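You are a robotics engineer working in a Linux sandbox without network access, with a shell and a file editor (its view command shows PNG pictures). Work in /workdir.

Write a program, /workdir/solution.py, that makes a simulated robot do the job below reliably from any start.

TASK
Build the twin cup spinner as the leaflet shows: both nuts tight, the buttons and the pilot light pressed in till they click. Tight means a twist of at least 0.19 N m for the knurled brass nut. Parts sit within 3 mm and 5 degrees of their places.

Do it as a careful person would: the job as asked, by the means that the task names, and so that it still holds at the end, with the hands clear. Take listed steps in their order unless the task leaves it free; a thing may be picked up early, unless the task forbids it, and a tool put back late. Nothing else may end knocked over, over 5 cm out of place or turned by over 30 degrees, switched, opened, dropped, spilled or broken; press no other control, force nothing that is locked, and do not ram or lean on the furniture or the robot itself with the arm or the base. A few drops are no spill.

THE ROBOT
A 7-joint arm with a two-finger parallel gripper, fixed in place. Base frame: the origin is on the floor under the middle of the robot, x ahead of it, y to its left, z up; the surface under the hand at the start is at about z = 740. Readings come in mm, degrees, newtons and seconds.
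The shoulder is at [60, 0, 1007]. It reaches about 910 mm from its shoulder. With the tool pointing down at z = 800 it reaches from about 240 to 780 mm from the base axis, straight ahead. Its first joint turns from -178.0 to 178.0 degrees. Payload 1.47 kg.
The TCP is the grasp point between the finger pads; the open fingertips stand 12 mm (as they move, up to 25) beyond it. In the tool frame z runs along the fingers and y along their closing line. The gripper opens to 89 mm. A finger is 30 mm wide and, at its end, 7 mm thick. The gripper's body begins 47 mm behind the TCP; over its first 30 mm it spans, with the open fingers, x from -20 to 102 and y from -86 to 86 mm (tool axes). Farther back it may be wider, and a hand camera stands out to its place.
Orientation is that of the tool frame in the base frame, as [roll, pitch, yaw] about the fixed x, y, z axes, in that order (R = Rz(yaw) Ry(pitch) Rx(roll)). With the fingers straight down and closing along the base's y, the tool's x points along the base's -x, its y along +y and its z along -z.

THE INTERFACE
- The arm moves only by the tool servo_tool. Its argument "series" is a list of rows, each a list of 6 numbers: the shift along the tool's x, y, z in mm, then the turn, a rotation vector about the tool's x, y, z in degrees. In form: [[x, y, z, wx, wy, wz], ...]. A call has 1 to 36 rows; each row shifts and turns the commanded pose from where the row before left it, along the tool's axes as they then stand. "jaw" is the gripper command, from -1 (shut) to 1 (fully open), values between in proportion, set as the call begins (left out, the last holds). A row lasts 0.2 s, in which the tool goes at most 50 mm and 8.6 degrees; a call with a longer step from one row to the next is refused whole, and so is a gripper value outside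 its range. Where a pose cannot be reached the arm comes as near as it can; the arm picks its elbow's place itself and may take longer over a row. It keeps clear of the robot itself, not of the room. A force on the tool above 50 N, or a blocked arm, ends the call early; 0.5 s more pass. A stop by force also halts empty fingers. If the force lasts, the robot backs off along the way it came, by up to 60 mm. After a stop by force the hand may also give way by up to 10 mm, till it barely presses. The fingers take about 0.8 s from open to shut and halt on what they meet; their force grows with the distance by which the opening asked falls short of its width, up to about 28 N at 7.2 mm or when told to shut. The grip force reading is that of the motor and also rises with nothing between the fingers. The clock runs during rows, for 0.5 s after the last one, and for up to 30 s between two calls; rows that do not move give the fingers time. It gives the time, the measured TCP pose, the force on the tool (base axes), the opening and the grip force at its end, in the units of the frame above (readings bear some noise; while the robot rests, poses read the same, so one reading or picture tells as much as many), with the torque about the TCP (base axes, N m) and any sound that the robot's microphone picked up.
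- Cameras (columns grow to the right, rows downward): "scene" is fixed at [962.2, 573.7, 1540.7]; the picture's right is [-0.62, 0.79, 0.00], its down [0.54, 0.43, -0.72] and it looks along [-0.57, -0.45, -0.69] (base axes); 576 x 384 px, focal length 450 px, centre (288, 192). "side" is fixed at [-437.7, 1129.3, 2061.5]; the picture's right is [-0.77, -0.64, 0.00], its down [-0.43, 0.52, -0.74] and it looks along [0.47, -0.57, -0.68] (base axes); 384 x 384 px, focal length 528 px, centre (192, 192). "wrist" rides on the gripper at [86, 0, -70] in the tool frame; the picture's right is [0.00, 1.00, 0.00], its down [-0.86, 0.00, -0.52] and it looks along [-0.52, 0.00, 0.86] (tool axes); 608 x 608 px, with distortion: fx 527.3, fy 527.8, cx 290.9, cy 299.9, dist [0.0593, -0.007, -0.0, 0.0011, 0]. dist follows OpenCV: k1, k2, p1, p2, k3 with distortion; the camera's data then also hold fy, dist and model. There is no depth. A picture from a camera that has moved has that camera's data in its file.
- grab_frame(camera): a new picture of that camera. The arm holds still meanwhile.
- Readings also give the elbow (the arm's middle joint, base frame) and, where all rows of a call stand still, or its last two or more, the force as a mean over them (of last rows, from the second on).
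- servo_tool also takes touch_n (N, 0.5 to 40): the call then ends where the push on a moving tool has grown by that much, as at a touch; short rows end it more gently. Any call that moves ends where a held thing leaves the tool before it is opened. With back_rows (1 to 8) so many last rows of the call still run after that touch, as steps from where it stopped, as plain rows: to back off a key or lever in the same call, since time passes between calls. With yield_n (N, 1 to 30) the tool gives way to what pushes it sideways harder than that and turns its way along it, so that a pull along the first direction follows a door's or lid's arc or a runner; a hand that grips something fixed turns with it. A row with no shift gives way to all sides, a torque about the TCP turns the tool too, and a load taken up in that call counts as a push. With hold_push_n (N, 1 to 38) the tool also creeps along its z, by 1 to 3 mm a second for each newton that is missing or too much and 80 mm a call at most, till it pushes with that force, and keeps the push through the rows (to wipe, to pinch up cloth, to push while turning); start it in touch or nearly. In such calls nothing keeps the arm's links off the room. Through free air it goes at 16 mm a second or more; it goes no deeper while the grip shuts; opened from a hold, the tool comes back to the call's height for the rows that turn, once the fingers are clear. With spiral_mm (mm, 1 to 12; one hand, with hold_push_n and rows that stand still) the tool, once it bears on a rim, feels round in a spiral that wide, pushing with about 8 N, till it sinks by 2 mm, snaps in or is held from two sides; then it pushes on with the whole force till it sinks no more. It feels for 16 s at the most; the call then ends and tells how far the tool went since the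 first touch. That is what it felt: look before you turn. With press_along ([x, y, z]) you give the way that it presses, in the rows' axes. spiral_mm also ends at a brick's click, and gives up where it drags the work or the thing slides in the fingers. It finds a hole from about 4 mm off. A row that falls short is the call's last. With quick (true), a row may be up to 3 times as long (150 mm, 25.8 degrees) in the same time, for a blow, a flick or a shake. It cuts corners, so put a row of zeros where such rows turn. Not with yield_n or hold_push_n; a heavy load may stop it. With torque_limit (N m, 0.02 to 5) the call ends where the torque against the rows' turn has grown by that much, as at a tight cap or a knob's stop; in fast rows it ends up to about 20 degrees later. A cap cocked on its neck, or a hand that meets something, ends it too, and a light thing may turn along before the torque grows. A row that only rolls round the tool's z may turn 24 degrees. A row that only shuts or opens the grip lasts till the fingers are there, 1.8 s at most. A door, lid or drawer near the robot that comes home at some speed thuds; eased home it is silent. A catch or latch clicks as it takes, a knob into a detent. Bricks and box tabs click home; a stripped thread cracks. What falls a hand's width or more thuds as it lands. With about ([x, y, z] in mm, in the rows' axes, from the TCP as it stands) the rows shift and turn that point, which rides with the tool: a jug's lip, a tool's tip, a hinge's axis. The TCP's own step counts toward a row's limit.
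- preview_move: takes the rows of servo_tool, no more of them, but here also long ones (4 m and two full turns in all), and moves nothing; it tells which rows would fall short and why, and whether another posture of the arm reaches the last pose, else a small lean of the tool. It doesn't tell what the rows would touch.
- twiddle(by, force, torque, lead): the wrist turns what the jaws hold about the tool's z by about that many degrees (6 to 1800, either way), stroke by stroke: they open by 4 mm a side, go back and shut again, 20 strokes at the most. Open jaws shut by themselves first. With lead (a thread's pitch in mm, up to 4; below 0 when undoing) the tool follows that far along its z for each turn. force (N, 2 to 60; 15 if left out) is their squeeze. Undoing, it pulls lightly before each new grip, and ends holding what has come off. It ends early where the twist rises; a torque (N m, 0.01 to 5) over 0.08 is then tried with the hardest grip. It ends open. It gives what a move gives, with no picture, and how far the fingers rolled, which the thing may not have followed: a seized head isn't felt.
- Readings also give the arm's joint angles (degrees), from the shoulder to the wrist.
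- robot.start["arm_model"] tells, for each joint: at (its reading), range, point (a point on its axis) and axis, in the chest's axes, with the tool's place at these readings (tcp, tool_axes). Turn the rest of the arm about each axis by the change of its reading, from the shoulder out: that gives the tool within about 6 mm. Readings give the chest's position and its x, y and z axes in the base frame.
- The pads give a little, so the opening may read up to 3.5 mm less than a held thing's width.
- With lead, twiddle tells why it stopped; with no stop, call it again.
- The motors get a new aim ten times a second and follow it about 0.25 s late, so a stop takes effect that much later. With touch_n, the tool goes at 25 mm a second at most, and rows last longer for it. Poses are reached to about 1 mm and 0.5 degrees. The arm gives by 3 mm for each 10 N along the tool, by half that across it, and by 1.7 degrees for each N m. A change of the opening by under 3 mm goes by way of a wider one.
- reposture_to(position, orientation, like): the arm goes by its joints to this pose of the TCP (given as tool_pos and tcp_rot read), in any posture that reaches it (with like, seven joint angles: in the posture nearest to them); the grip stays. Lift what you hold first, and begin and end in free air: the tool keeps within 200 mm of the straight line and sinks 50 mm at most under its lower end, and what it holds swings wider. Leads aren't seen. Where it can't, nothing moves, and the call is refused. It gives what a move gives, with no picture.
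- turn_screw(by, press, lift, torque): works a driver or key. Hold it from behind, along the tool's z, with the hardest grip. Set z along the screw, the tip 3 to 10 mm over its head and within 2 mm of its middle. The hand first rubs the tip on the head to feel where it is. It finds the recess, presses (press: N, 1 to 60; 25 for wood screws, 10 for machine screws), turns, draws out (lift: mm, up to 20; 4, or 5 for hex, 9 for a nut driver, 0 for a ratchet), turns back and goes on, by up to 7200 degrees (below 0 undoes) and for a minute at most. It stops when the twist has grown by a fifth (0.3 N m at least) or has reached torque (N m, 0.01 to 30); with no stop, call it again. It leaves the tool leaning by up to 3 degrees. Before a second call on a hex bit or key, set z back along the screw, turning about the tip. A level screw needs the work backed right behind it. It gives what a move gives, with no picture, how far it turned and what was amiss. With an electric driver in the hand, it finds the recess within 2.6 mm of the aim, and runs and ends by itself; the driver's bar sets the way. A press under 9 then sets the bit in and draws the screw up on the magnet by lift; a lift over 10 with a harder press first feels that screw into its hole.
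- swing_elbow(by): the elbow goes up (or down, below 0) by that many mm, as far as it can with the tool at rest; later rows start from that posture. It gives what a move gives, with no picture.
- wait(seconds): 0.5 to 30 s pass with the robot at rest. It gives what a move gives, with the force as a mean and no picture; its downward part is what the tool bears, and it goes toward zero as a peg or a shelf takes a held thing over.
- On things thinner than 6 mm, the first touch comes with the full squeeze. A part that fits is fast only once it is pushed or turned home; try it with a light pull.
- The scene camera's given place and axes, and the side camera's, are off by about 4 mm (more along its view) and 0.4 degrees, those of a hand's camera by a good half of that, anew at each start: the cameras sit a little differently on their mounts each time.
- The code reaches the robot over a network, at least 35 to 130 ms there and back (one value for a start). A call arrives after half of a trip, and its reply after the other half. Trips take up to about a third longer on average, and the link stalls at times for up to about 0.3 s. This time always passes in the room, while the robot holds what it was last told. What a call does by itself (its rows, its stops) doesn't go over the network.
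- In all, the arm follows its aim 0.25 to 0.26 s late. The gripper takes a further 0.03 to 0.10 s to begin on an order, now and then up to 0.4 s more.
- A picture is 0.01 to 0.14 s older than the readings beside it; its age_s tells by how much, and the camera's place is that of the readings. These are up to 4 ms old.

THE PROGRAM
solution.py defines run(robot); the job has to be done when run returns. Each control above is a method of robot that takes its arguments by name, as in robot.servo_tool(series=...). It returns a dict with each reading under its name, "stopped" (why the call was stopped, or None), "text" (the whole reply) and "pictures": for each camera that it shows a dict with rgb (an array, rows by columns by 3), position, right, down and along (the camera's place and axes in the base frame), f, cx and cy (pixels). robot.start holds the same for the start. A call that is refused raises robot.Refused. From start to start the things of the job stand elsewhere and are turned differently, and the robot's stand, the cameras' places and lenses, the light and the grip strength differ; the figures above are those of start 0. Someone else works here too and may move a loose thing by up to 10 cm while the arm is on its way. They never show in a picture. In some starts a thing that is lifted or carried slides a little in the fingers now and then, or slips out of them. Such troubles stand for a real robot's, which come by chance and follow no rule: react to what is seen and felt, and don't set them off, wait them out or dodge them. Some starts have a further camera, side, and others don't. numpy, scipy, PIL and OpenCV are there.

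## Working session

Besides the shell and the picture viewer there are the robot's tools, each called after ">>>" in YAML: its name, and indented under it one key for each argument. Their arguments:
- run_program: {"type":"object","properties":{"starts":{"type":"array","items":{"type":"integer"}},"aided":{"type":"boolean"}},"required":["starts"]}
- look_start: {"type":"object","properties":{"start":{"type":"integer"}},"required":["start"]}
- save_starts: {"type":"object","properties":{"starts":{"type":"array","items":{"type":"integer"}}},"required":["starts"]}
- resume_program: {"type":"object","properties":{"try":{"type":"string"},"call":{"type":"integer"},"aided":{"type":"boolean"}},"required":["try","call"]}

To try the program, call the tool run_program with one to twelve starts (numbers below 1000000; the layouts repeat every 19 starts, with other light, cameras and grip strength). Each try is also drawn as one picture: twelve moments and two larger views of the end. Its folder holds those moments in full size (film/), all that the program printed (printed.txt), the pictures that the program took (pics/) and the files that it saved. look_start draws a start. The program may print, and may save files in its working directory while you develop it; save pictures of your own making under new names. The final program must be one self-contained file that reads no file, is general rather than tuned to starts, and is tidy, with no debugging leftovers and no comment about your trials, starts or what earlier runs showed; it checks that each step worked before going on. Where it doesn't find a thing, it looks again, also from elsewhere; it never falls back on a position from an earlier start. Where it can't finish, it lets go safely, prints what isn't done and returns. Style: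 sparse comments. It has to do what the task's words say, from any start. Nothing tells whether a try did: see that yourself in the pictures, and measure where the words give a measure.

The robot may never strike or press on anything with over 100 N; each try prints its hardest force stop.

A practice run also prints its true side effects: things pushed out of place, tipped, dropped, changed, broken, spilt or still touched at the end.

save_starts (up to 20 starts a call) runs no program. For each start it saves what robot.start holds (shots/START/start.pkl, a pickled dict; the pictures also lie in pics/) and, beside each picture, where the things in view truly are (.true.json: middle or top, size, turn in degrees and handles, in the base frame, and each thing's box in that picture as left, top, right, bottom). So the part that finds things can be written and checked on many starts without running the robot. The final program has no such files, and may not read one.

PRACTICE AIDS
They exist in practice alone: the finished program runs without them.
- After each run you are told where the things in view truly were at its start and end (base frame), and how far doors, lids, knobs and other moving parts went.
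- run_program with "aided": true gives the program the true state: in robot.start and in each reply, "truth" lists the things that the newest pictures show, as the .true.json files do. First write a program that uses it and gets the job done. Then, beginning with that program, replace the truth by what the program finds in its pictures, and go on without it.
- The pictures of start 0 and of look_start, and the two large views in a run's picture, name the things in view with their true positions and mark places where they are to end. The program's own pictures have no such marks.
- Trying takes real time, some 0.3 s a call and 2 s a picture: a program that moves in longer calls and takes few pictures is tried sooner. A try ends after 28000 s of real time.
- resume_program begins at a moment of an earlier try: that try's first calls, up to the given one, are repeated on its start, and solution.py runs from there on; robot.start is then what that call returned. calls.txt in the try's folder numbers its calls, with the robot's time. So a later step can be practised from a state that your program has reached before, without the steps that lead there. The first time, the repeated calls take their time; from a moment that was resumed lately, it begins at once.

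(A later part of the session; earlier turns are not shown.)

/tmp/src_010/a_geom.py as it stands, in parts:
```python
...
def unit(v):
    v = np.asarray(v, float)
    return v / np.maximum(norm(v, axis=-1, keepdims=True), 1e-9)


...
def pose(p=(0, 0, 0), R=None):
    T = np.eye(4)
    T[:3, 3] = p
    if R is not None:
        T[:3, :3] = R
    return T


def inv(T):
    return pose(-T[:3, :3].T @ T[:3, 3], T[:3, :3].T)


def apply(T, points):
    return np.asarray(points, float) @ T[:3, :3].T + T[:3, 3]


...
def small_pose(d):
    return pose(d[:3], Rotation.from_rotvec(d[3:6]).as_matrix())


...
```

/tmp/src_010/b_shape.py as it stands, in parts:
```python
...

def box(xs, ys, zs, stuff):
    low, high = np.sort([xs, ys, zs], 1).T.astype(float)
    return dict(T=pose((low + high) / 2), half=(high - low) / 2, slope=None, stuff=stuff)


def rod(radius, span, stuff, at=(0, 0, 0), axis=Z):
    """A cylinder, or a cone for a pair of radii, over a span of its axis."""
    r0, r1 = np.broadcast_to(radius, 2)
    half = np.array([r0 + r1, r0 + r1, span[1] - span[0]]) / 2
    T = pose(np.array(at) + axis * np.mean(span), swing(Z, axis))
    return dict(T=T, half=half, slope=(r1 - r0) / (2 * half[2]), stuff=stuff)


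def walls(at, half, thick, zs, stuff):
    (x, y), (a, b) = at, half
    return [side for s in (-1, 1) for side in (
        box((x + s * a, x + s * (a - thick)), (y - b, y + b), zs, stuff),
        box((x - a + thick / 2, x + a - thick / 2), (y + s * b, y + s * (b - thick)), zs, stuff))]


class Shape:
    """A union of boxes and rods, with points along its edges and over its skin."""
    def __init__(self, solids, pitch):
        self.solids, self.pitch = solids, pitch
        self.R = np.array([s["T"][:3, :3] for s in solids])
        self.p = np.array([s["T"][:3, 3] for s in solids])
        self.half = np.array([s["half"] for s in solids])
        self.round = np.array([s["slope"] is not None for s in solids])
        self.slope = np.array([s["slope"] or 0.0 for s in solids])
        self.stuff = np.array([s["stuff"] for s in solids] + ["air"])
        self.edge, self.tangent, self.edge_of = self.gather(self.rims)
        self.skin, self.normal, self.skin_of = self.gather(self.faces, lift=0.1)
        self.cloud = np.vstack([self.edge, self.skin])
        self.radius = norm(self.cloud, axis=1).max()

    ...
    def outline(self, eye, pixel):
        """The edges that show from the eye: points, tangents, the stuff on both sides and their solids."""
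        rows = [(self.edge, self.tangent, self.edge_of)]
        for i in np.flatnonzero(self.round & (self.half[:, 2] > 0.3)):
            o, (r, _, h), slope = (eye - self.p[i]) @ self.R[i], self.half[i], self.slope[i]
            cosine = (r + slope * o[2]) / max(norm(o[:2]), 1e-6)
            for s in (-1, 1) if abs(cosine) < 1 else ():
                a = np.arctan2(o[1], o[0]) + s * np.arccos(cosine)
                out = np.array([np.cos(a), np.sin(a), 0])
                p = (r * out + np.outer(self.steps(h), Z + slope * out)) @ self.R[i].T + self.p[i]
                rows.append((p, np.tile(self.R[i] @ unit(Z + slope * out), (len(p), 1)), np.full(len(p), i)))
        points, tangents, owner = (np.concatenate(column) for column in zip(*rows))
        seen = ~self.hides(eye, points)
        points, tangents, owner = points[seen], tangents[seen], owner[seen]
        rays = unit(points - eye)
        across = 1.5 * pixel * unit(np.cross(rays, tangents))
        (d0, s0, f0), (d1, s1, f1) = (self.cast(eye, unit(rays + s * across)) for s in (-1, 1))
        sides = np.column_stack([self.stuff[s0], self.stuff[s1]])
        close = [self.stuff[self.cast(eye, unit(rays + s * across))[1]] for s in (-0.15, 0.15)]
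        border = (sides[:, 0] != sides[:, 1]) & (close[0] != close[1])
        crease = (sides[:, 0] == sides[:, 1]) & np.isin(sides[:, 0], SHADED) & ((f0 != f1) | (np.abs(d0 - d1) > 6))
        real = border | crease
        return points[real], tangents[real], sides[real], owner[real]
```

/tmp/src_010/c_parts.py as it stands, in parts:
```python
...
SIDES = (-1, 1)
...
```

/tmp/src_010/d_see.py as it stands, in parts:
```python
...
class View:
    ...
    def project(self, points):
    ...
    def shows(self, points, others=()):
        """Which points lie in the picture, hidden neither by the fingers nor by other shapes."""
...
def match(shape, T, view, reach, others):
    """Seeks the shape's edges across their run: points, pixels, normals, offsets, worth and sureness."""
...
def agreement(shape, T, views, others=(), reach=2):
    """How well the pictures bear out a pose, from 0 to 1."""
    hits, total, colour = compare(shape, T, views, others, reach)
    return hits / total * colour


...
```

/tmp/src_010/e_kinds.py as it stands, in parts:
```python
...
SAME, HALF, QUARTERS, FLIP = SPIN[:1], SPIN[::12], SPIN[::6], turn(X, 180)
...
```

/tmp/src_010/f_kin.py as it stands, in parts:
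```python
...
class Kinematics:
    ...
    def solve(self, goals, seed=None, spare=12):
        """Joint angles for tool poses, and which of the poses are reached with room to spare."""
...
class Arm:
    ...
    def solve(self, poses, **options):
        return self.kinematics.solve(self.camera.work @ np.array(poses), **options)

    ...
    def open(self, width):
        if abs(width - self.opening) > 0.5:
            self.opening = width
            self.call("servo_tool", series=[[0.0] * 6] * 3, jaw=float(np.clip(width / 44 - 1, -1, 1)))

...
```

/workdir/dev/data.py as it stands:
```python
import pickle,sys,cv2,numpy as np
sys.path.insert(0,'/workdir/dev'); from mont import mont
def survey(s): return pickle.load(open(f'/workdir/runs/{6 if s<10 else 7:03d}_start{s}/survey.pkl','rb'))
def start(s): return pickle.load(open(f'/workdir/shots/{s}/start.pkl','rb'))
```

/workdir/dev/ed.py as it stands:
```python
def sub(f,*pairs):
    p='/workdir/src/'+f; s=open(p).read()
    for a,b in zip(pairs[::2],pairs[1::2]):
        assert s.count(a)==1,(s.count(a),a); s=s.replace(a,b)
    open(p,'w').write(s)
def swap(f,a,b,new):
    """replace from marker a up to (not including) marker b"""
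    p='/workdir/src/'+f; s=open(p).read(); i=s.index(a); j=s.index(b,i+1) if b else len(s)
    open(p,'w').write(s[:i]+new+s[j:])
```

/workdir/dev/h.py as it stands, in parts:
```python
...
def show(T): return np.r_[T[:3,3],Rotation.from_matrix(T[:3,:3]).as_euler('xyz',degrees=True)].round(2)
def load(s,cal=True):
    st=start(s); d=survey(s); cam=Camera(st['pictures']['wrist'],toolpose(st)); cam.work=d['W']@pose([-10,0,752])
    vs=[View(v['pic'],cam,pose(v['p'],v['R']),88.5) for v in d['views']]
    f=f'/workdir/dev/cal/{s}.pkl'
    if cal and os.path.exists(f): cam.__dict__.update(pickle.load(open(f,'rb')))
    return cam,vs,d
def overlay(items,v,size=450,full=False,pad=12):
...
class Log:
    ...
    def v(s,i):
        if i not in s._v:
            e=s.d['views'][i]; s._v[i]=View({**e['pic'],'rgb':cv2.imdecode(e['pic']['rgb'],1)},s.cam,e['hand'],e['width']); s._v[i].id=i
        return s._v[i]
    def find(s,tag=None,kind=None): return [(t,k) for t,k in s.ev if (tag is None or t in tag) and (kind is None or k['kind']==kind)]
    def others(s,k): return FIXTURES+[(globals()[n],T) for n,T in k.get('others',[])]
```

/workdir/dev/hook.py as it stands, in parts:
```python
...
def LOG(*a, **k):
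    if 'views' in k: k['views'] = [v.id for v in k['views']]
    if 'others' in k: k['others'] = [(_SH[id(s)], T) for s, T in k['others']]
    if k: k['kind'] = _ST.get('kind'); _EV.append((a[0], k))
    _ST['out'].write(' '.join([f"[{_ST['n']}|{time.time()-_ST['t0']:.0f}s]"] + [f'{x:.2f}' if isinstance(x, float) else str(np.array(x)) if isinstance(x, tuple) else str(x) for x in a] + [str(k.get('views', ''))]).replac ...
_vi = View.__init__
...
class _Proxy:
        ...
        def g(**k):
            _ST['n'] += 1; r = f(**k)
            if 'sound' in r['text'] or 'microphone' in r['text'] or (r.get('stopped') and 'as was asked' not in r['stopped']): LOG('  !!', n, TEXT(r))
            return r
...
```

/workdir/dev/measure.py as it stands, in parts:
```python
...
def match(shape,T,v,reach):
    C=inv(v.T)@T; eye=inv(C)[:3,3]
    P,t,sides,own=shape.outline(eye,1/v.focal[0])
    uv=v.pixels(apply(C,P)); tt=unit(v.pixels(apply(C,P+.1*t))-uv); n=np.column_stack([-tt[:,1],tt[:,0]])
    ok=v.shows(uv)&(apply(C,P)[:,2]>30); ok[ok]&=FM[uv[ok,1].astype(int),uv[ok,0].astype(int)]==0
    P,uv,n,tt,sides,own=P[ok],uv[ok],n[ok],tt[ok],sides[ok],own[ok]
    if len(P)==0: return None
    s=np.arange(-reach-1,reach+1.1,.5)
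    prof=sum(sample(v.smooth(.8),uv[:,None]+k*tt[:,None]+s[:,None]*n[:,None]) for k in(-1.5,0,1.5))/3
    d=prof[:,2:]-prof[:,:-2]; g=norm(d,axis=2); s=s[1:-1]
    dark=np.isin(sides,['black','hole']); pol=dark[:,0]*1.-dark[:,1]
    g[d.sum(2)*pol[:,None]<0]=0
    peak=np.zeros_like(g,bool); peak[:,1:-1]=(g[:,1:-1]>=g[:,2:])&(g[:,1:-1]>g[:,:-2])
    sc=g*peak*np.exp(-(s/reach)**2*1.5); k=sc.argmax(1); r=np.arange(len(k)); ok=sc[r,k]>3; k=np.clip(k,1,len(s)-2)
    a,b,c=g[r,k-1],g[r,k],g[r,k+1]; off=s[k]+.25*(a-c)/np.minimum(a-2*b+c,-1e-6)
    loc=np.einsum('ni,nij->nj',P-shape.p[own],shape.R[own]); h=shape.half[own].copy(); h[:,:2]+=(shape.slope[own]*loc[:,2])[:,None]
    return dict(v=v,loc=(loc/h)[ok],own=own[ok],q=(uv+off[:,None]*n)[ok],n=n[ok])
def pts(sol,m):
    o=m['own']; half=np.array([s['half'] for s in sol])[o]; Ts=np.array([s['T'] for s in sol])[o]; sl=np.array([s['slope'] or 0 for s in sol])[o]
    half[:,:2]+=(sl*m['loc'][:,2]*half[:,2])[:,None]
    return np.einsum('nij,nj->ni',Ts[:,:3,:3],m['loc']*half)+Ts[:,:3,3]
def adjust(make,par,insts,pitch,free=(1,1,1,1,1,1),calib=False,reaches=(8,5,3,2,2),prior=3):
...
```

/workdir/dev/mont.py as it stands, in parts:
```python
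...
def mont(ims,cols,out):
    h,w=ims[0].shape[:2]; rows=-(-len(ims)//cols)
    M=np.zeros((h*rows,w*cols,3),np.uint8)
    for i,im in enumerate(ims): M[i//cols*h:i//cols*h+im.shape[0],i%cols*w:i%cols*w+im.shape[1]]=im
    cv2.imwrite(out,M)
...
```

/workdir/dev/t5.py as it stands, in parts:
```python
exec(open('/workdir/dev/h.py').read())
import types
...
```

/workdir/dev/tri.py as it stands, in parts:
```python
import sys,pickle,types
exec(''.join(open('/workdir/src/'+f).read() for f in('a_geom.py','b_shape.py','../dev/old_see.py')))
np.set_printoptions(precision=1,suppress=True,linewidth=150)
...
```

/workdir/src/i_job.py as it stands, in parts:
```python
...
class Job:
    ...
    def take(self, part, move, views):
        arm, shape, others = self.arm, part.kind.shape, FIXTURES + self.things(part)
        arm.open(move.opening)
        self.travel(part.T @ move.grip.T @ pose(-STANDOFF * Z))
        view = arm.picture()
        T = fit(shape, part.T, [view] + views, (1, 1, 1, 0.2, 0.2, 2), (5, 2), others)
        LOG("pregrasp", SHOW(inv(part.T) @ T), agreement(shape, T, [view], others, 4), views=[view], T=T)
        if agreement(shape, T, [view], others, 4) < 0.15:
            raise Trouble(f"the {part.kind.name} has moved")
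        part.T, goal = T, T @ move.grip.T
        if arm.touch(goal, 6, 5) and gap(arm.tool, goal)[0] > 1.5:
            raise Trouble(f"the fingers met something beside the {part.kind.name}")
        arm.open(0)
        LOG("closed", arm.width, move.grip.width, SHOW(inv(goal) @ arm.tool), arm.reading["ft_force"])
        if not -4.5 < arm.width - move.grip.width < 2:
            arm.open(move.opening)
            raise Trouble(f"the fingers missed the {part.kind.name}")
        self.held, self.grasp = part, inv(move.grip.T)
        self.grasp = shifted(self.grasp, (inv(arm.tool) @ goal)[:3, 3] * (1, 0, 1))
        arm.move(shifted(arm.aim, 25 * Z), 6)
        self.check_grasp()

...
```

View /tmp/m.png

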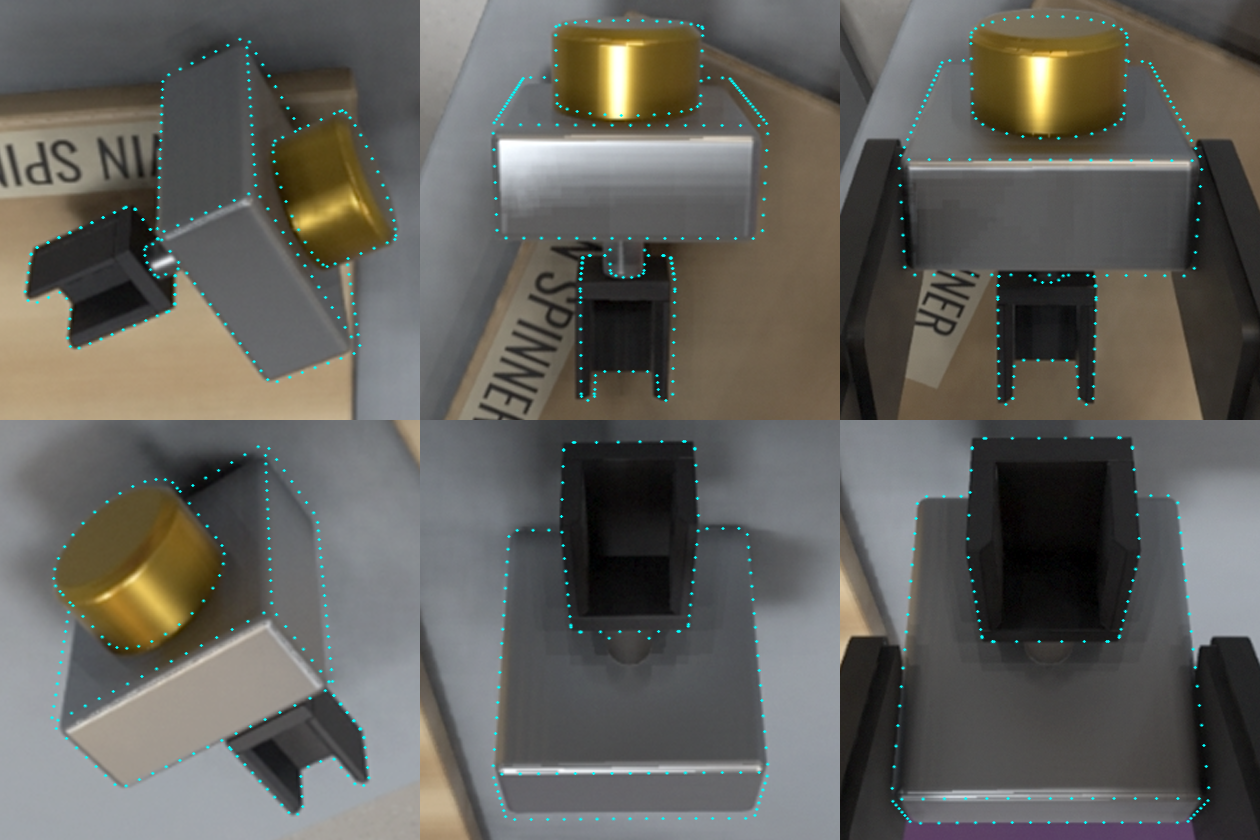

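```bash
cd /workdir && cat > /tmp/e.py <<'EOF'
exec(open('/workdir/dev/ed.py').read())
sub('b_shape.py',
'''def box(xs, ys, zs, stuff):
''','''def box(xs, ys, zs, stuff, soft=0.0):
    """A box whose edges are rounded by soft."""
''',
'slope=None, stuff=stuff)','slope=None, stuff=stuff, soft=soft)',
'def rod(radius, span, stuff, at=(0, 0, 0), axis=Z):','def rod(radius, span, stuff, soft=0.0, at=(0, 0, 0), axis=Z):',
'(2 * half[2]), stuff=stuff)','(2 * half[2]), stuff=stuff, soft=soft)',
'''def walls(at, half, thick, zs, stuff):''','''def walls(at, half, thick, zs, stuff, soft=0.0):''',
'(y - b, y + b), zs, stuff),','(y - b, y + b), zs, stuff, soft),',
'(b - thick)), zs, stuff))]','(b - thick)), zs, stuff, soft))]',
'''        self.stuff = np''','''        self.soft = np.array([s["soft"] for s in solids])
        self.stuff = np''',
'''        rays = unit(points - eye)
        across = 1.5 * pixel * unit(np.cross(rays, tangents))
''','''        rays = unit(points - eye)
        aside = unit(np.cross(rays, tangents))
        across = 1.5 * pixel * aside
''',
'''        real = border | crease
        return points[real], tangents[real], sides[real], owner[real]
''','''        real = border | crease
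        points = points - (self.soft[owner] * self.bulge(points, owner, aside))[:, None] * aside
        return points[real], tangents[real], sides[real], owner[real]

    def bulge(self, points, owner, aside):
        """How far sharp edges stand out past ones rounded by 1, seen from the side."""
        local = np.einsum("ni,nij->nj", points - self.p[owner], self.R[owner])
        corner = np.sign(local)
        corner[self.round[owner], :2] = unit(local[self.round[owner], :2])
        reach = np.einsum("nij,nj,ni->n", self.R[owner], corner, aside)
        return reach - np.clip(reach, -1, 1)
''')
EOF
python3 /tmp/e.py; cat > dev/adj.py <<'EOF'
exec(open('/workdir/dev/h.py').read())
from scipy.optimize import least_squares
LOGS={}
def log(r):
    if r not in LOGS: LOGS[r]=Log(r)
    return LOGS[r]
def instances(kind,runs,tags=('inspect','inhand','placed'),skip=()):
    out=[]
    for r in runs:
        L=log(r); ev=L.find(kind=kind)
        for j,(t,k) in enumerate(ev):
            if t not in tags or (r,k['views'][-1]) in skip: continue
            ids=list(k['views'])
            if t=='inspect':
                if j+1<len(ev) and ev[j+1][0]=='pregrasp': ids+=ev[j+1][1]['views']
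                else: continue
            out.append([k['T'],[L.v(i) for i in ids],L.others(k),(r,t)])
    return out
def pairs(sh,T,v,reach,others):
    soft=sh.soft.copy(); m=match(sh,T,v,reach,others)
    if m is None: return None
    eye=apply(inv(T),v.eye); P,t,sides,own=sh.outline(eye,1/v.focal[0]); seen=v.shows(apply(T,P),others)
    sh.soft=soft*0; P=sh.outline(eye,1/v.focal[0])[0]; sh.soft=soft
    P,t,own=P[seen],t[seen],own[seen]; aside=unit(np.cross(P-eye,t)); b=sh.bulge(P,own,aside)
    loc=np.einsum('ni,nij->nj',P-sh.p[own],sh.R[own]); h=sh.half[own].copy(); h[:,:2]+=(sh.slope[own]*loc[:,2])[:,None]
    ok=m[5]>.25
    return dict(v=v,loc=(loc/h)[ok],own=own[ok],q=m[1][ok],n=m[2][ok],w=np.sqrt(m[4]*m[5])[ok],b=(b[:,None]*aside)[ok]) if ok.sum()>3 else None
def adjust(make,par,insts,pitch,reaches=(8,5,3,2,2),prior=2,free=np.ones(6)):
    keys=list(par); p0=np.array([par[k] for k in keys],float); p=p0.copy()
    def arrays(p):
        sol=make(**dict(zip(keys,p))); return [np.array([s[k] if k!='slope' else s[k] or 0 for s in sol],float) for k in('half','T','slope','soft')]
    def pts(A,m):
        half,Ts,sl,soft=(a[m['own']] for a in A); half[:,:2]+=(sl*m['loc'][:,2]*half[:,2])[:,None]
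        return np.einsum('nij,nj->ni',Ts[:,:3,:3],m['loc']*half)+Ts[:,:3,3]-soft[:,None]*m['b']
    def res(A,T,m): return ((m['v'].project(apply(T,pts(A,m)))-m['q'])*m['n']).sum(1)
    n=len(p); N=n+6*len(insts)
    for reach in reaches:
        sh=Shape(make(**dict(zip(keys,p))),pitch)
        ms=[(i,pairs(sh,I[0],v,reach,I[2])) for i,I in enumerate(insts) for v in I[1]]; ms=[m for m in ms if m[1]]
        for it in range(3):
            A=arrays(p); dA=[arrays(p+1e-3*e) for e in np.eye(n)]
            H=np.diag(np.r_[np.full(n,prior**-2.),np.tile([.05,.05,.05,50,50,50],len(insts))]); g=np.zeros(N); g[:n]=(p-p0)/prior**2; rs=[]
            for i,m in ms:
                T=insts[i][0]; r=res(A,T,m); rs.append(r)
                J=np.column_stack([(res(B,T,m)-r)/1e-3 for B in dA]+[f*(res(A,T@small_pose(1e-4*e),m)-r)/1e-4 for e,f in zip(np.eye(6),free)])
                w=m['w']**2/(max(.6,reach/3)**2+r**2)/3; ix=np.r_[:n,n+6*i:n+6*i+6]
                H[np.ix_(ix,ix)]+=J.T@(J*w[:,None]); g[ix]+=J.T@(w*r)
            x=-np.linalg.solve(H,g); p=p+x[:n]
            for i,I in enumerate(insts): I[0]=I[0]@small_pose(x[n+6*i:][:6])
    sd=np.sqrt(np.diag(np.linalg.inv(H)))[:n]
    print('med',np.median(np.abs(np.concatenate(rs))).round(2),len(insts),' '.join(f'{k}={a:.2f}({s:.2f})' for k,a,s in zip(keys,p,sd)))
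    sh=Shape(make(**dict(zip(keys,p))),pitch)
    print(' agree',np.array([agreement(sh,I[0],I[1],I[2]) for I in insts]))
    return sh
RUNS=['010_start0','010_start9','010_start12']
EOF
cat > /tmp/a.py <<'EOF'
exec(open('/workdir/dev/adj.py').read())
def mk(x1,hy,z1,s,r,cx,cz,cs,sr,sz,a,b,c,w,wi,u0,u1,uf):
    return [box((-14-x1, -14+x1), (-hy, hy), (-26, z1), "steel",s),
               rod(r, (cx, -14-x1), "brass",cs, at=(0, 0, cz), axis=X),
               rod(sr, (-14+x1, a), "steel", at=(0, 0, sz), axis=X),
               box((a, b), (-w, w), (u0, u1), "black"),
               box((a, c), (-w, w), (u0, uf), "black")]+ [box((a, c), (wi * s, w * s), (u0, u1), "black") for s in SIDES]
I=instances('motor',RUNS,('inspect','inhand'))
sh=adjust(mk,dict(x1=10,hy=23,z1=24,s=1,r=13.7,cx=-38,cz=4,cs=2,sr=3.5,sz=2,a=11.4,b=15.4,c=37.5,w=9.4,wi=6.7,u0=-7.2,u1=8,uf=-4.5),I,3,reaches=(10,6,4,3,2,2))
for i in I:
    if i[3][1]=='inspect': print(i[3],show(i[0]))
mont([overlay([(sh,i[0])],v,330) for i in I[:7] for v in i[1]][:12],4,'/tmp/m.png')
EOF
export OMP_NUM_THREADS=1 OPENBLAS_NUM_THREADS=1; time python3 /tmp/a.py; python3 - <<'EOF'
import json
for t in json.load(open('/workdir/shots/0/pics/000_scene.true.json')) if 0 else []: print(t)
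import glob
f=glob.glob('/workdir/shots/0/**/*scene*.true.json',recursive=True)[0]
d=json.load(open(f)); seen=set()
for t in (d if isinstance(d,list) else d['things']):
    n=t.get('name')
    if n not in seen: seen.add(n); print({k:v for k,v in t.items() if k!='box'})
EOF
```

```text
med 0.34 15 x1=9.95(0.03) hy=22.88(0.04) z1=25.80(0.17) s=1.93(0.15) r=13.51(0.07) cx=-38.63(0.11) cz=4.29(0.20) cs=0.46(0.25) sr=3.95(0.06) sz=1.73(0.21) a=10.07(0.04) b=15.27(1.51) c=35.90(0.05) w=9.44(0.02) wi=6.70(0.07) u0=-7.32(0.17) u1=7.87(0.17) uf=-4.32(0.25)
 agree [0.57 0.56 0.53 0.59 0.56 0.55 0.63 0.69 0.76 0.62 0.74 0.76 0.8  0.73 0.55]
('010_start0', 'inspect') [-184.47  382.85   26.86    0.45   -0.03  -66.6 ]
('010_start0', 'inspect') [-153.48  467.49   14.12   -0.08    0.19 -178.65]
('010_start9', 'inspect') [117.18 301.38  26.27   0.03   0.15 -63.74]
('010_start9', 'inspect') [-140.56  479.15   14.1    -0.58   -0.33  127.05]
('010_start12', 'inspect') [-131.95  359.89   26.18    0.13   -0.03   97.2 ]
('010_start12', 'inspect') [-87.91 455.31  13.86   0.23   0.17 174.52]
{'name': 'motor hood', 'centre': [547.0, 498.0, 798.0], 'size': [53.0, 200.0, 98.0], 'yaw': -21.0, 'tilt': 5, 'foot_top_z': [740.0, 857.0]}
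{'name': 'gear motor', 'centre': [338.0, 518.0, 766.0], 'size': [76.0, 46.0, 52.0], 'yaw': -179.0, 'tilt': 0, 'foot_top_z': [740.0, 792.0]}
{'name': 'spacer tube', 'centre': [410.0, 430.0, 799.0], 'size': [14.0, 13.0, 94.0], 'yaw': -90.0, 'tilt': 0, 'foot_top_z': [752.0, 846.0]}
{'name': 'roller post', 'centre': [330.0, 70.0, 775.0], 'size': [10.0, 42.0, 46.0], 'yaw': -90.0, 'tilt': 0, 'foot_top_z': [752.0, 798.0]}
{'name': 'roller', 'centre': [435.0, -145.0, 766.0], 'size': [18.0, 18.0, 27.0], 'yaw': -154.0, 'tilt': 90, 'foot_top_z': [757.0, 775.0]}
{'name': 'drip pan', 'centre': [301.0, -182.0, 760.0], 'size': [80.0, 54.0, 16.0], 'yaw': -1.0, 'tilt': 0, 'foot_top_z': [752.0, 768.0]}
{'name': 'orange foam arm', 'centre': [585.0, -235.0, 782.0], 'size': [47.0, 47.0, 210.0], 'yaw': 90.0, 'tilt': 90, 'foot_top_z': [758.0, 806.0]}
{'name': 'knurled brass nut', 'centre': [647.0, 306.0, 747.0], 'size': [25.0, 25.0, 14.0], 'yaw': 119.0, 'tilt': 0, 'foot_top_z': [740.0, 754.0]}
real	0m4.356s
user	0m4.014s
sys	0m0.315s
```

View /tmp/m.png

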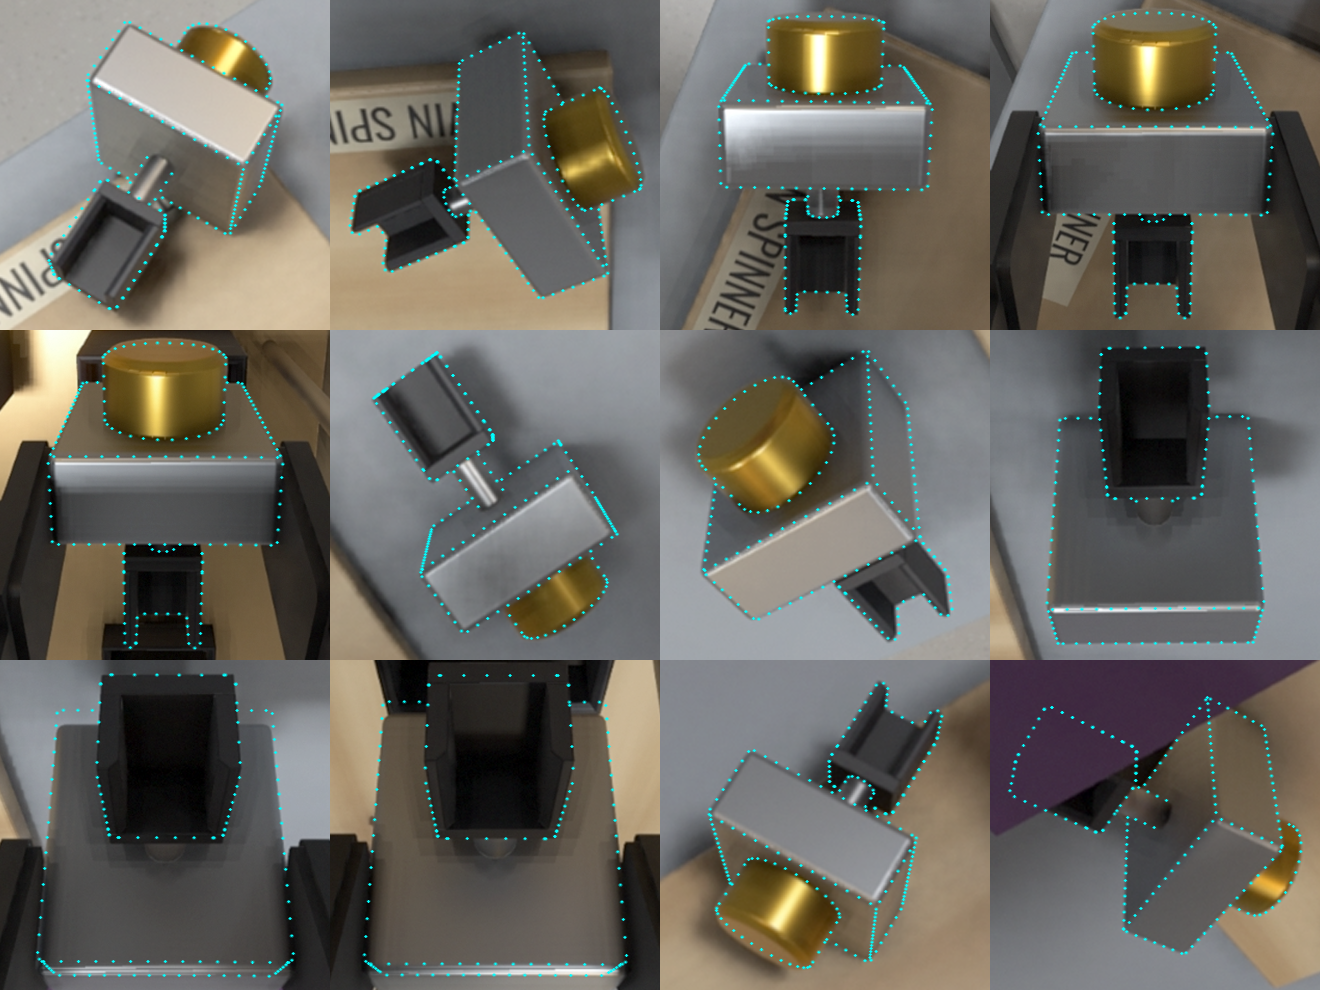

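```bash
cd /workdir && cat > /tmp/a.py <<'EOF'
exec(open('/workdir/dev/adj.py').read())
def mk(x1,hy,z1,s,r,cx,cz,cs,sz,a,c,w,wi,u0,u1,uf):
    return [box((-14-x1, -14+x1), (-hy, hy), (-z1, z1), "steel",s),
               rod(r, (cx, -14-x1), "brass",cs, at=(0, 0, cz), axis=X),
               rod(3, (-14+x1, a), "steel", at=(0, 0, sz), axis=X),
               box((a, a+4), (-w, w), (u0, u1), "black"),
               box((a, c), (-w, w), (u0, uf), "black")]+ [box((a, c), (wi * s, w * s), (u0, u1), "black") for s in SIDES]
I=instances('motor',RUNS,('inspect','inhand'))
sh=adjust(mk,dict(x1=10,hy=23,z1=26,s=2,r=13.5,cx=-40,cz=4,cs=3,sz=2,a=10,c=36,w=9.4,wi=6.7,u0=-7.2,u1=8,uf=-4.5),I,3,reaches=(14,10,6,4,3,2,2),prior=.1)
for i in I:
    if i[3][1]=='inspect': print(i[3],show(i[0]))
ims=[overlay([(sh,i[0])],v,300) for i in I[:7] for v in i[1]][1:9:2]
def mk(a,b,t,f,top,s1,s2):
    return [box((-a, a), (-b, b), (-8, f), "pink",s1), *walls((0, 0), (a, b), t, (f, top), "pink",s2)]
I=instances('drip pan',RUNS,('inspect','inhand'))[:3]
for i in I: i[0]=i[0]@pose(R=FLIP)
sh=adjust(mk,dict(a=40,b=27,t=3,f=-5,top=8,s1=4,s2=1.5),I,4,reaches=(10,6,4,3,2,2),prior=.5)
print([show(i[0]) for i in I])
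ims+=[overlay([(sh,i[0])],v,300) for i in I for v in i[1]][:4]
def mk(h,w,top,f,a,b,s):
    return [box((-h, h), (-w, w), (-23, f), "grey",s)]+ [box((-h, h), ys, (f, top), "grey",s) for ys in ((-w, -b), (-a, a), (b, w))]
I=instances('roller post',RUNS,('inspect','inhand','placed'))
sh=adjust(mk,dict(h=5,w=21,top=23,f=16,a=7.5,b=14.5,s=.3),I,2.3,reaches=(10,6,4,3,2,2),prior=1)
print([show(i[0]) for i in I if i[3][1]=='inspect'])
ims+=[overlay([(sh,i[0])],v,300) for i in I for v in i[1]][:4]
def mk(r0,r,a,b,s):
    return [rod(r0, (-a, a), "steel"), rod(r, (a, b), "yellow",s), rod(r, (-b, -a), "yellow",s)]
I=instances('roller',RUNS,('inspect','inhand'))
sh=adjust(mk,dict(r0=3,r=9,a=6,b=13.4,s=1),I,1.8,reaches=(10,6,4,3,2,2),prior=1)
print([show(i[0]) for i in I if i[3][1]=='inspect'])
ims+=[overlay([(sh,i[0])],v,300) for i in I for v in i[1]][:4]
mont(ims,4,'/tmp/m.png')
EOF
export OMP_NUM_THREADS=1 OPENBLAS_NUM_THREADS=1; time python3 /tmp/a.py
```

```text
med 0.33 15 x1=9.97(0.02) hy=22.91(0.03) z1=25.96(0.05) s=2.05(0.08) r=13.52(0.06) cx=-40.00(0.06) cz=4.05(0.08) cs=3.00(0.09) sz=2.02(0.09) a=10.09(0.04) c=35.93(0.04) w=9.44(0.02) wi=6.72(0.06) u0=-7.20(0.07) u1=7.94(0.06) uf=-4.48(0.09)
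 agree [0.53 0.48 0.49 0.57 0.82 0.6  0.59 0.69 0.74 0.59 0.73 0.79 0.79 0.74 0.8 ]
('010_start0', 'inspect') [-184.46  382.83   26.81    0.43   -0.02  -66.61]
('010_start0', 'inspect') [-153.47  467.48   14.03   -0.12    0.17 -178.69]
('010_start9', 'inspect') [117.2  301.37  26.21   0.07   0.13 -63.75]
('010_start9', 'inspect') [-140.57  479.19   13.87   -0.02   -0.41  127.09]
('010_start12', 'inspect') [-131.96  359.88   26.14    0.15    0.01   97.21]
('010_start12', 'inspect') [-87.91 455.31  13.76   0.21   0.18 174.54]
med 0.38 3 a=39.69(0.08) b=26.79(0.08) t=2.73(0.12) f=-4.35(0.24) top=8.39(0.19) s1=3.57(0.42) s2=0.97(0.26)
 agree [0.68 0.59 0.24]
[array([-175.39, -216.  ,    7.89,   -0.18,    0.54, -170.5 ]), array([-173.07, -215.46,   32.87,    0.12,    0.24, -170.69]), array([-127.79, -224.07,   61.44,  158.88,  -88.52,   51.1 ])]
med 0.28 12 h=4.98(0.02) w=20.90(0.03) top=22.32(0.16) f=15.24(0.15) a=7.50(0.04) b=14.47(0.04) s=0.05(0.11)
 agree [0.68 0.75 0.74 0.86 0.71 0.8  0.82 0.81 0.71 0.67 0.79 0.77]
[array([-159.67,   20.26,   23.95,    0.07,    0.18,   89.75]), array([-159.78,   19.97,   23.2 ,   -0.07,    0.02,   89.98]), array([-159.87,  -49.96,   23.09,   -0.05,    0.03,   89.89])]
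med 0.32 12 r0=2.96(0.03) r=8.91(0.03) a=5.81(0.03) b=13.54(0.04) s=1.20(0.14)
 agree [0.55 0.7  0.67 0.55 0.68 0.68 0.57 0.53 0.67 0.54 0.53 0.61]
[array([ -54.75, -194.94,   14.  ,   84.61,  -82.62,    5.  ]), array([ -55.09, -254.73,   14.11,  -91.96,  -81.89, -178.2 ]), array([ -54.96, -314.94,   14.3 ,   85.54,  -82.89,    4.17]), array([ -54.91, -374.91,   14.56,   89.23,  -75.03,    0.61])]
real	0m8.881s
user	0m8.246s
sys	0m0.587s
```

View /tmp/m.png

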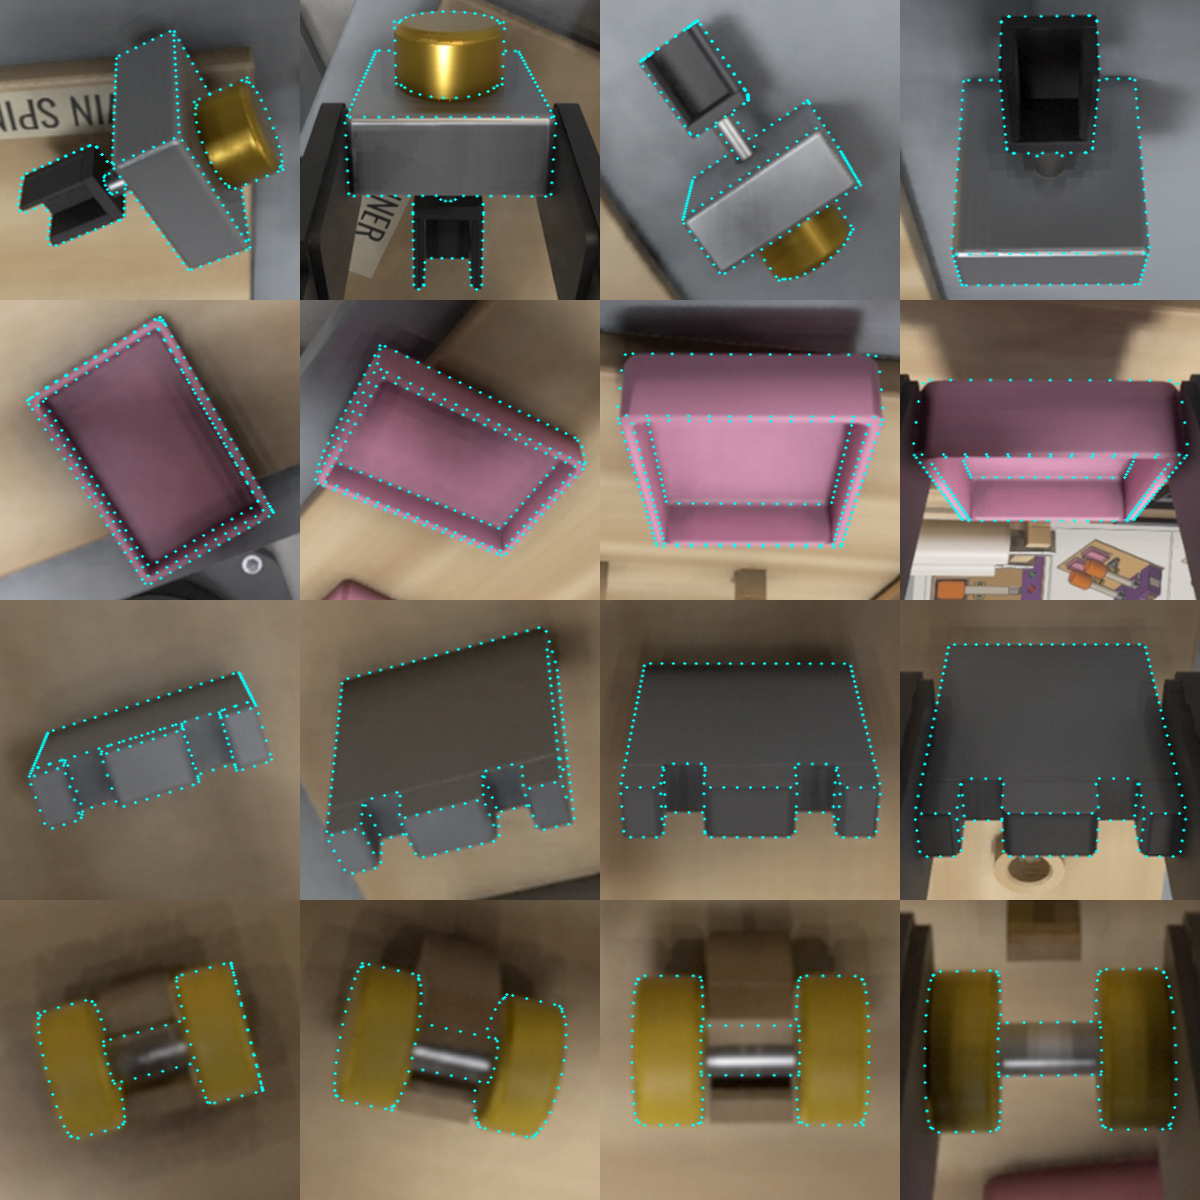

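```bash
cd /workdir && cat > /tmp/a.py <<'EOF'
exec(open('/workdir/dev/adj.py').read())
ims=[]
def mk(a,b,zs,y0,y1,s,r0,r1,r2,lx,l0,l1):
    return ([box((-a, a), (-b, b), (46, 49), "purple",s),
              box((-a, -a+3), (-b, b), (-49, 49), "purple",s),
              box((a-3, a), (-b, b), (zs, 49), "purple",s),
              box((-lx, lx), (-b-.05, -b+.05), (l0, l1), "label")]
             + [box((a-3, a), ys, (-49, 49), "purple",s) for ys in ((-b, -y1), (-y0, y0), (y1, b))]
             + [box((-a, a), ((b-3) * k, b * k), (-49, 49), "purple",s) for k in SIDES]
             + [rod(r, (48.95, 49.05), "hole", at=(0, y, 0))
                for r, y in ((r0, -84), (r1, -38), (r2, 0), (r1, 38), (r0, 84))])
I=instances('hood',RUNS,('inspect','inhand','placed'))
sh=adjust(mk,dict(a=26.5,b=100,zs=18,y0=35,y1=49,s=.5,r0=3.6,r1=8.1,r2=6.1,lx=21,l0=5,l1=33),I,6,reaches=(8,6,4,3,2,2),prior=2)
print([show(i[0]) for i in I if i[3][1]=='inspect'])
ims+=[overlay([(sh,i[0])],v,400) for i in I for v in i[1] if i[3][1]=='inspect'][:9]
mont(ims,3,'/tmp/m.png'); ims=[]
def mk(r,z,r2,s,s2,h):
    return [rod(r, (z, 7), "brass",s), rod(r2, (-7, z), "brass",s2)]+ [rod(h, (7 * s - 0.05, 7 * s + 0.05), "hole") for s in SIDES]
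I=instances('nut',RUNS,('inspect','inhand'))
sh=adjust(mk,dict(r=12.6,z=-3,r2=7,s=.5,s2=.3,h=3.5),I,2,reaches=(8,6,4,3,2,2),prior=1)
print([show(i[0])[2] for i in I if i[3][1]=='inspect'])
ims+=[overlay([(sh,i[0])],v,300) for i in I for v in i[1]][:4]
def mk(r0,z0,z1,r1,z2,r2,z3,s0,s1,s2,c='red'):
    return [rod(r0, (z0, z1), "black",s0), rod(r1, (z1, z2), "steel",s1),rod(r2, (z2, z3), c,s2)]
I=instances('button',RUNS,('inspect','inhand'))
sh=adjust(lambda **k:mk(z0=-11,**k),dict(r0=7.6,z1=-3.6,r1=10.5,z2=5.3,r2=8.8,z3=10.5,s0=.5,s1=1,s2=2),I,1.8,reaches=(8,6,4,3,2,2),prior=1)
print([show(i[0])[2] for i in I if i[3][1]=='inspect'])
ims+=[overlay([(sh,i[0])],v,300) for i in I for v in i[1]][5:9]
I=instances('pilot light',RUNS,('inspect','inhand'))
sh=adjust(lambda **k:mk(z0=-11,c='green',**k),dict(r0=5.5,z1=-3.1,r1=8.5,z2=5.5,r2=6.4,z3=11.2,s0=.5,s1=1,s2=3),I,1.5,reaches=(8,6,4,3,2,2),prior=1)
print([show(i[0])[2] for i in I if i[3][1]=='inspect'])
ims+=[overlay([(sh,i[0])],v,300) for i in I for v in i[1]][:4]
mont(ims,4,'/tmp/m2.png')
def mk(r,s,h):
    return [rod(r, (-47, 47), "steel",s)] + [rod(h, (47 * s - 0.05, 47 * s + 0.05), "hole") for s in SIDES]
I=instances('spacer tube',RUNS,('inspect','inhand'))
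sh=adjust(mk,dict(r=7,s=.5,h=4.3),I,3.5,reaches=(6,4,3,2,2),prior=1)
print([show(i[0])[2] for i in I if i[3][1]=='inspect'])
EOF
export OMP_NUM_THREADS=1 OPENBLAS_NUM_THREADS=1; time python3 /tmp/a.py | sed 's/np.float64//g'
```

```text
med 0.3 8 a=26.59(0.03) b=99.97(0.05) zs=16.61(0.42) y0=34.99(0.20) y1=48.91(0.18) s=0.51(0.12) r0=3.59(0.03) r1=8.13(0.02) r2=6.12(0.04) lx=22.48(0.28) l0=4.92(1.96) l1=32.94(1.99)
 agree [0.64 0.65 0.63 0.74 0.67 0.5  0.52 0.79]
[array([ 57.7 , 447.83,  46.13,  -5.08,  -2.28, -21.51]), array([ 10.08, 217.97,  48.55,  -0.03,  -0.05, -89.96])]
med 0.26 12 r=12.45(0.04) z=-2.85(0.15) r2=7.00(1.00) s=0.01(0.18) s2=0.30(1.00) h=3.74(0.02)
 agree [0.7  0.79 0.65 0.72 0.72 0.63 0.73 0.75 0.61 0.71 0.82 0.59]
[(-4.29), (7.72), (6.9), (7.11)]
med 0.4 15 r0=7.88(0.13) z1=-3.52(0.41) r1=10.64(0.03) z2=4.81(0.41) r2=8.86(0.03) z3=9.48(0.40) s0=1.25(0.67) s1=-0.14(0.30) s2=0.99(0.17)
 agree [0.68 0.66 0.56 0.59 0.65 0.55 0.78 0.63 0.59 0.74 0.69 0.58 0.75 0.66 0.54]
[(11.19), (11.27), (-1.07), (11.45), (11.13)]
med 0.37 9 r0=5.73(0.08) z1=-3.08(0.39) r1=8.19(0.04) z2=5.07(0.41) r2=6.36(0.04) z3=9.78(0.39) s0=1.55(0.60) s1=-0.22(0.31) s2=1.08(0.23)
 agree [0.65 0.57 0.51 0.69 0.44 0.56 0.71 0.54 0.53]
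[(11.35), (10.95), (10.75)]
med 0.25 12 r=6.92(0.02) s=0.00(0.13) h=4.30(0.03)
 agree [0.68 0.73 0.78 0.67 0.75 0.69 0.78 0.77 0.81 0.7  0.77 0.79]
[(47.27), (47.69), (46.96), (47.11)]
real	0m9.990s
user	0m9.347s
sys	0m0.656s
```

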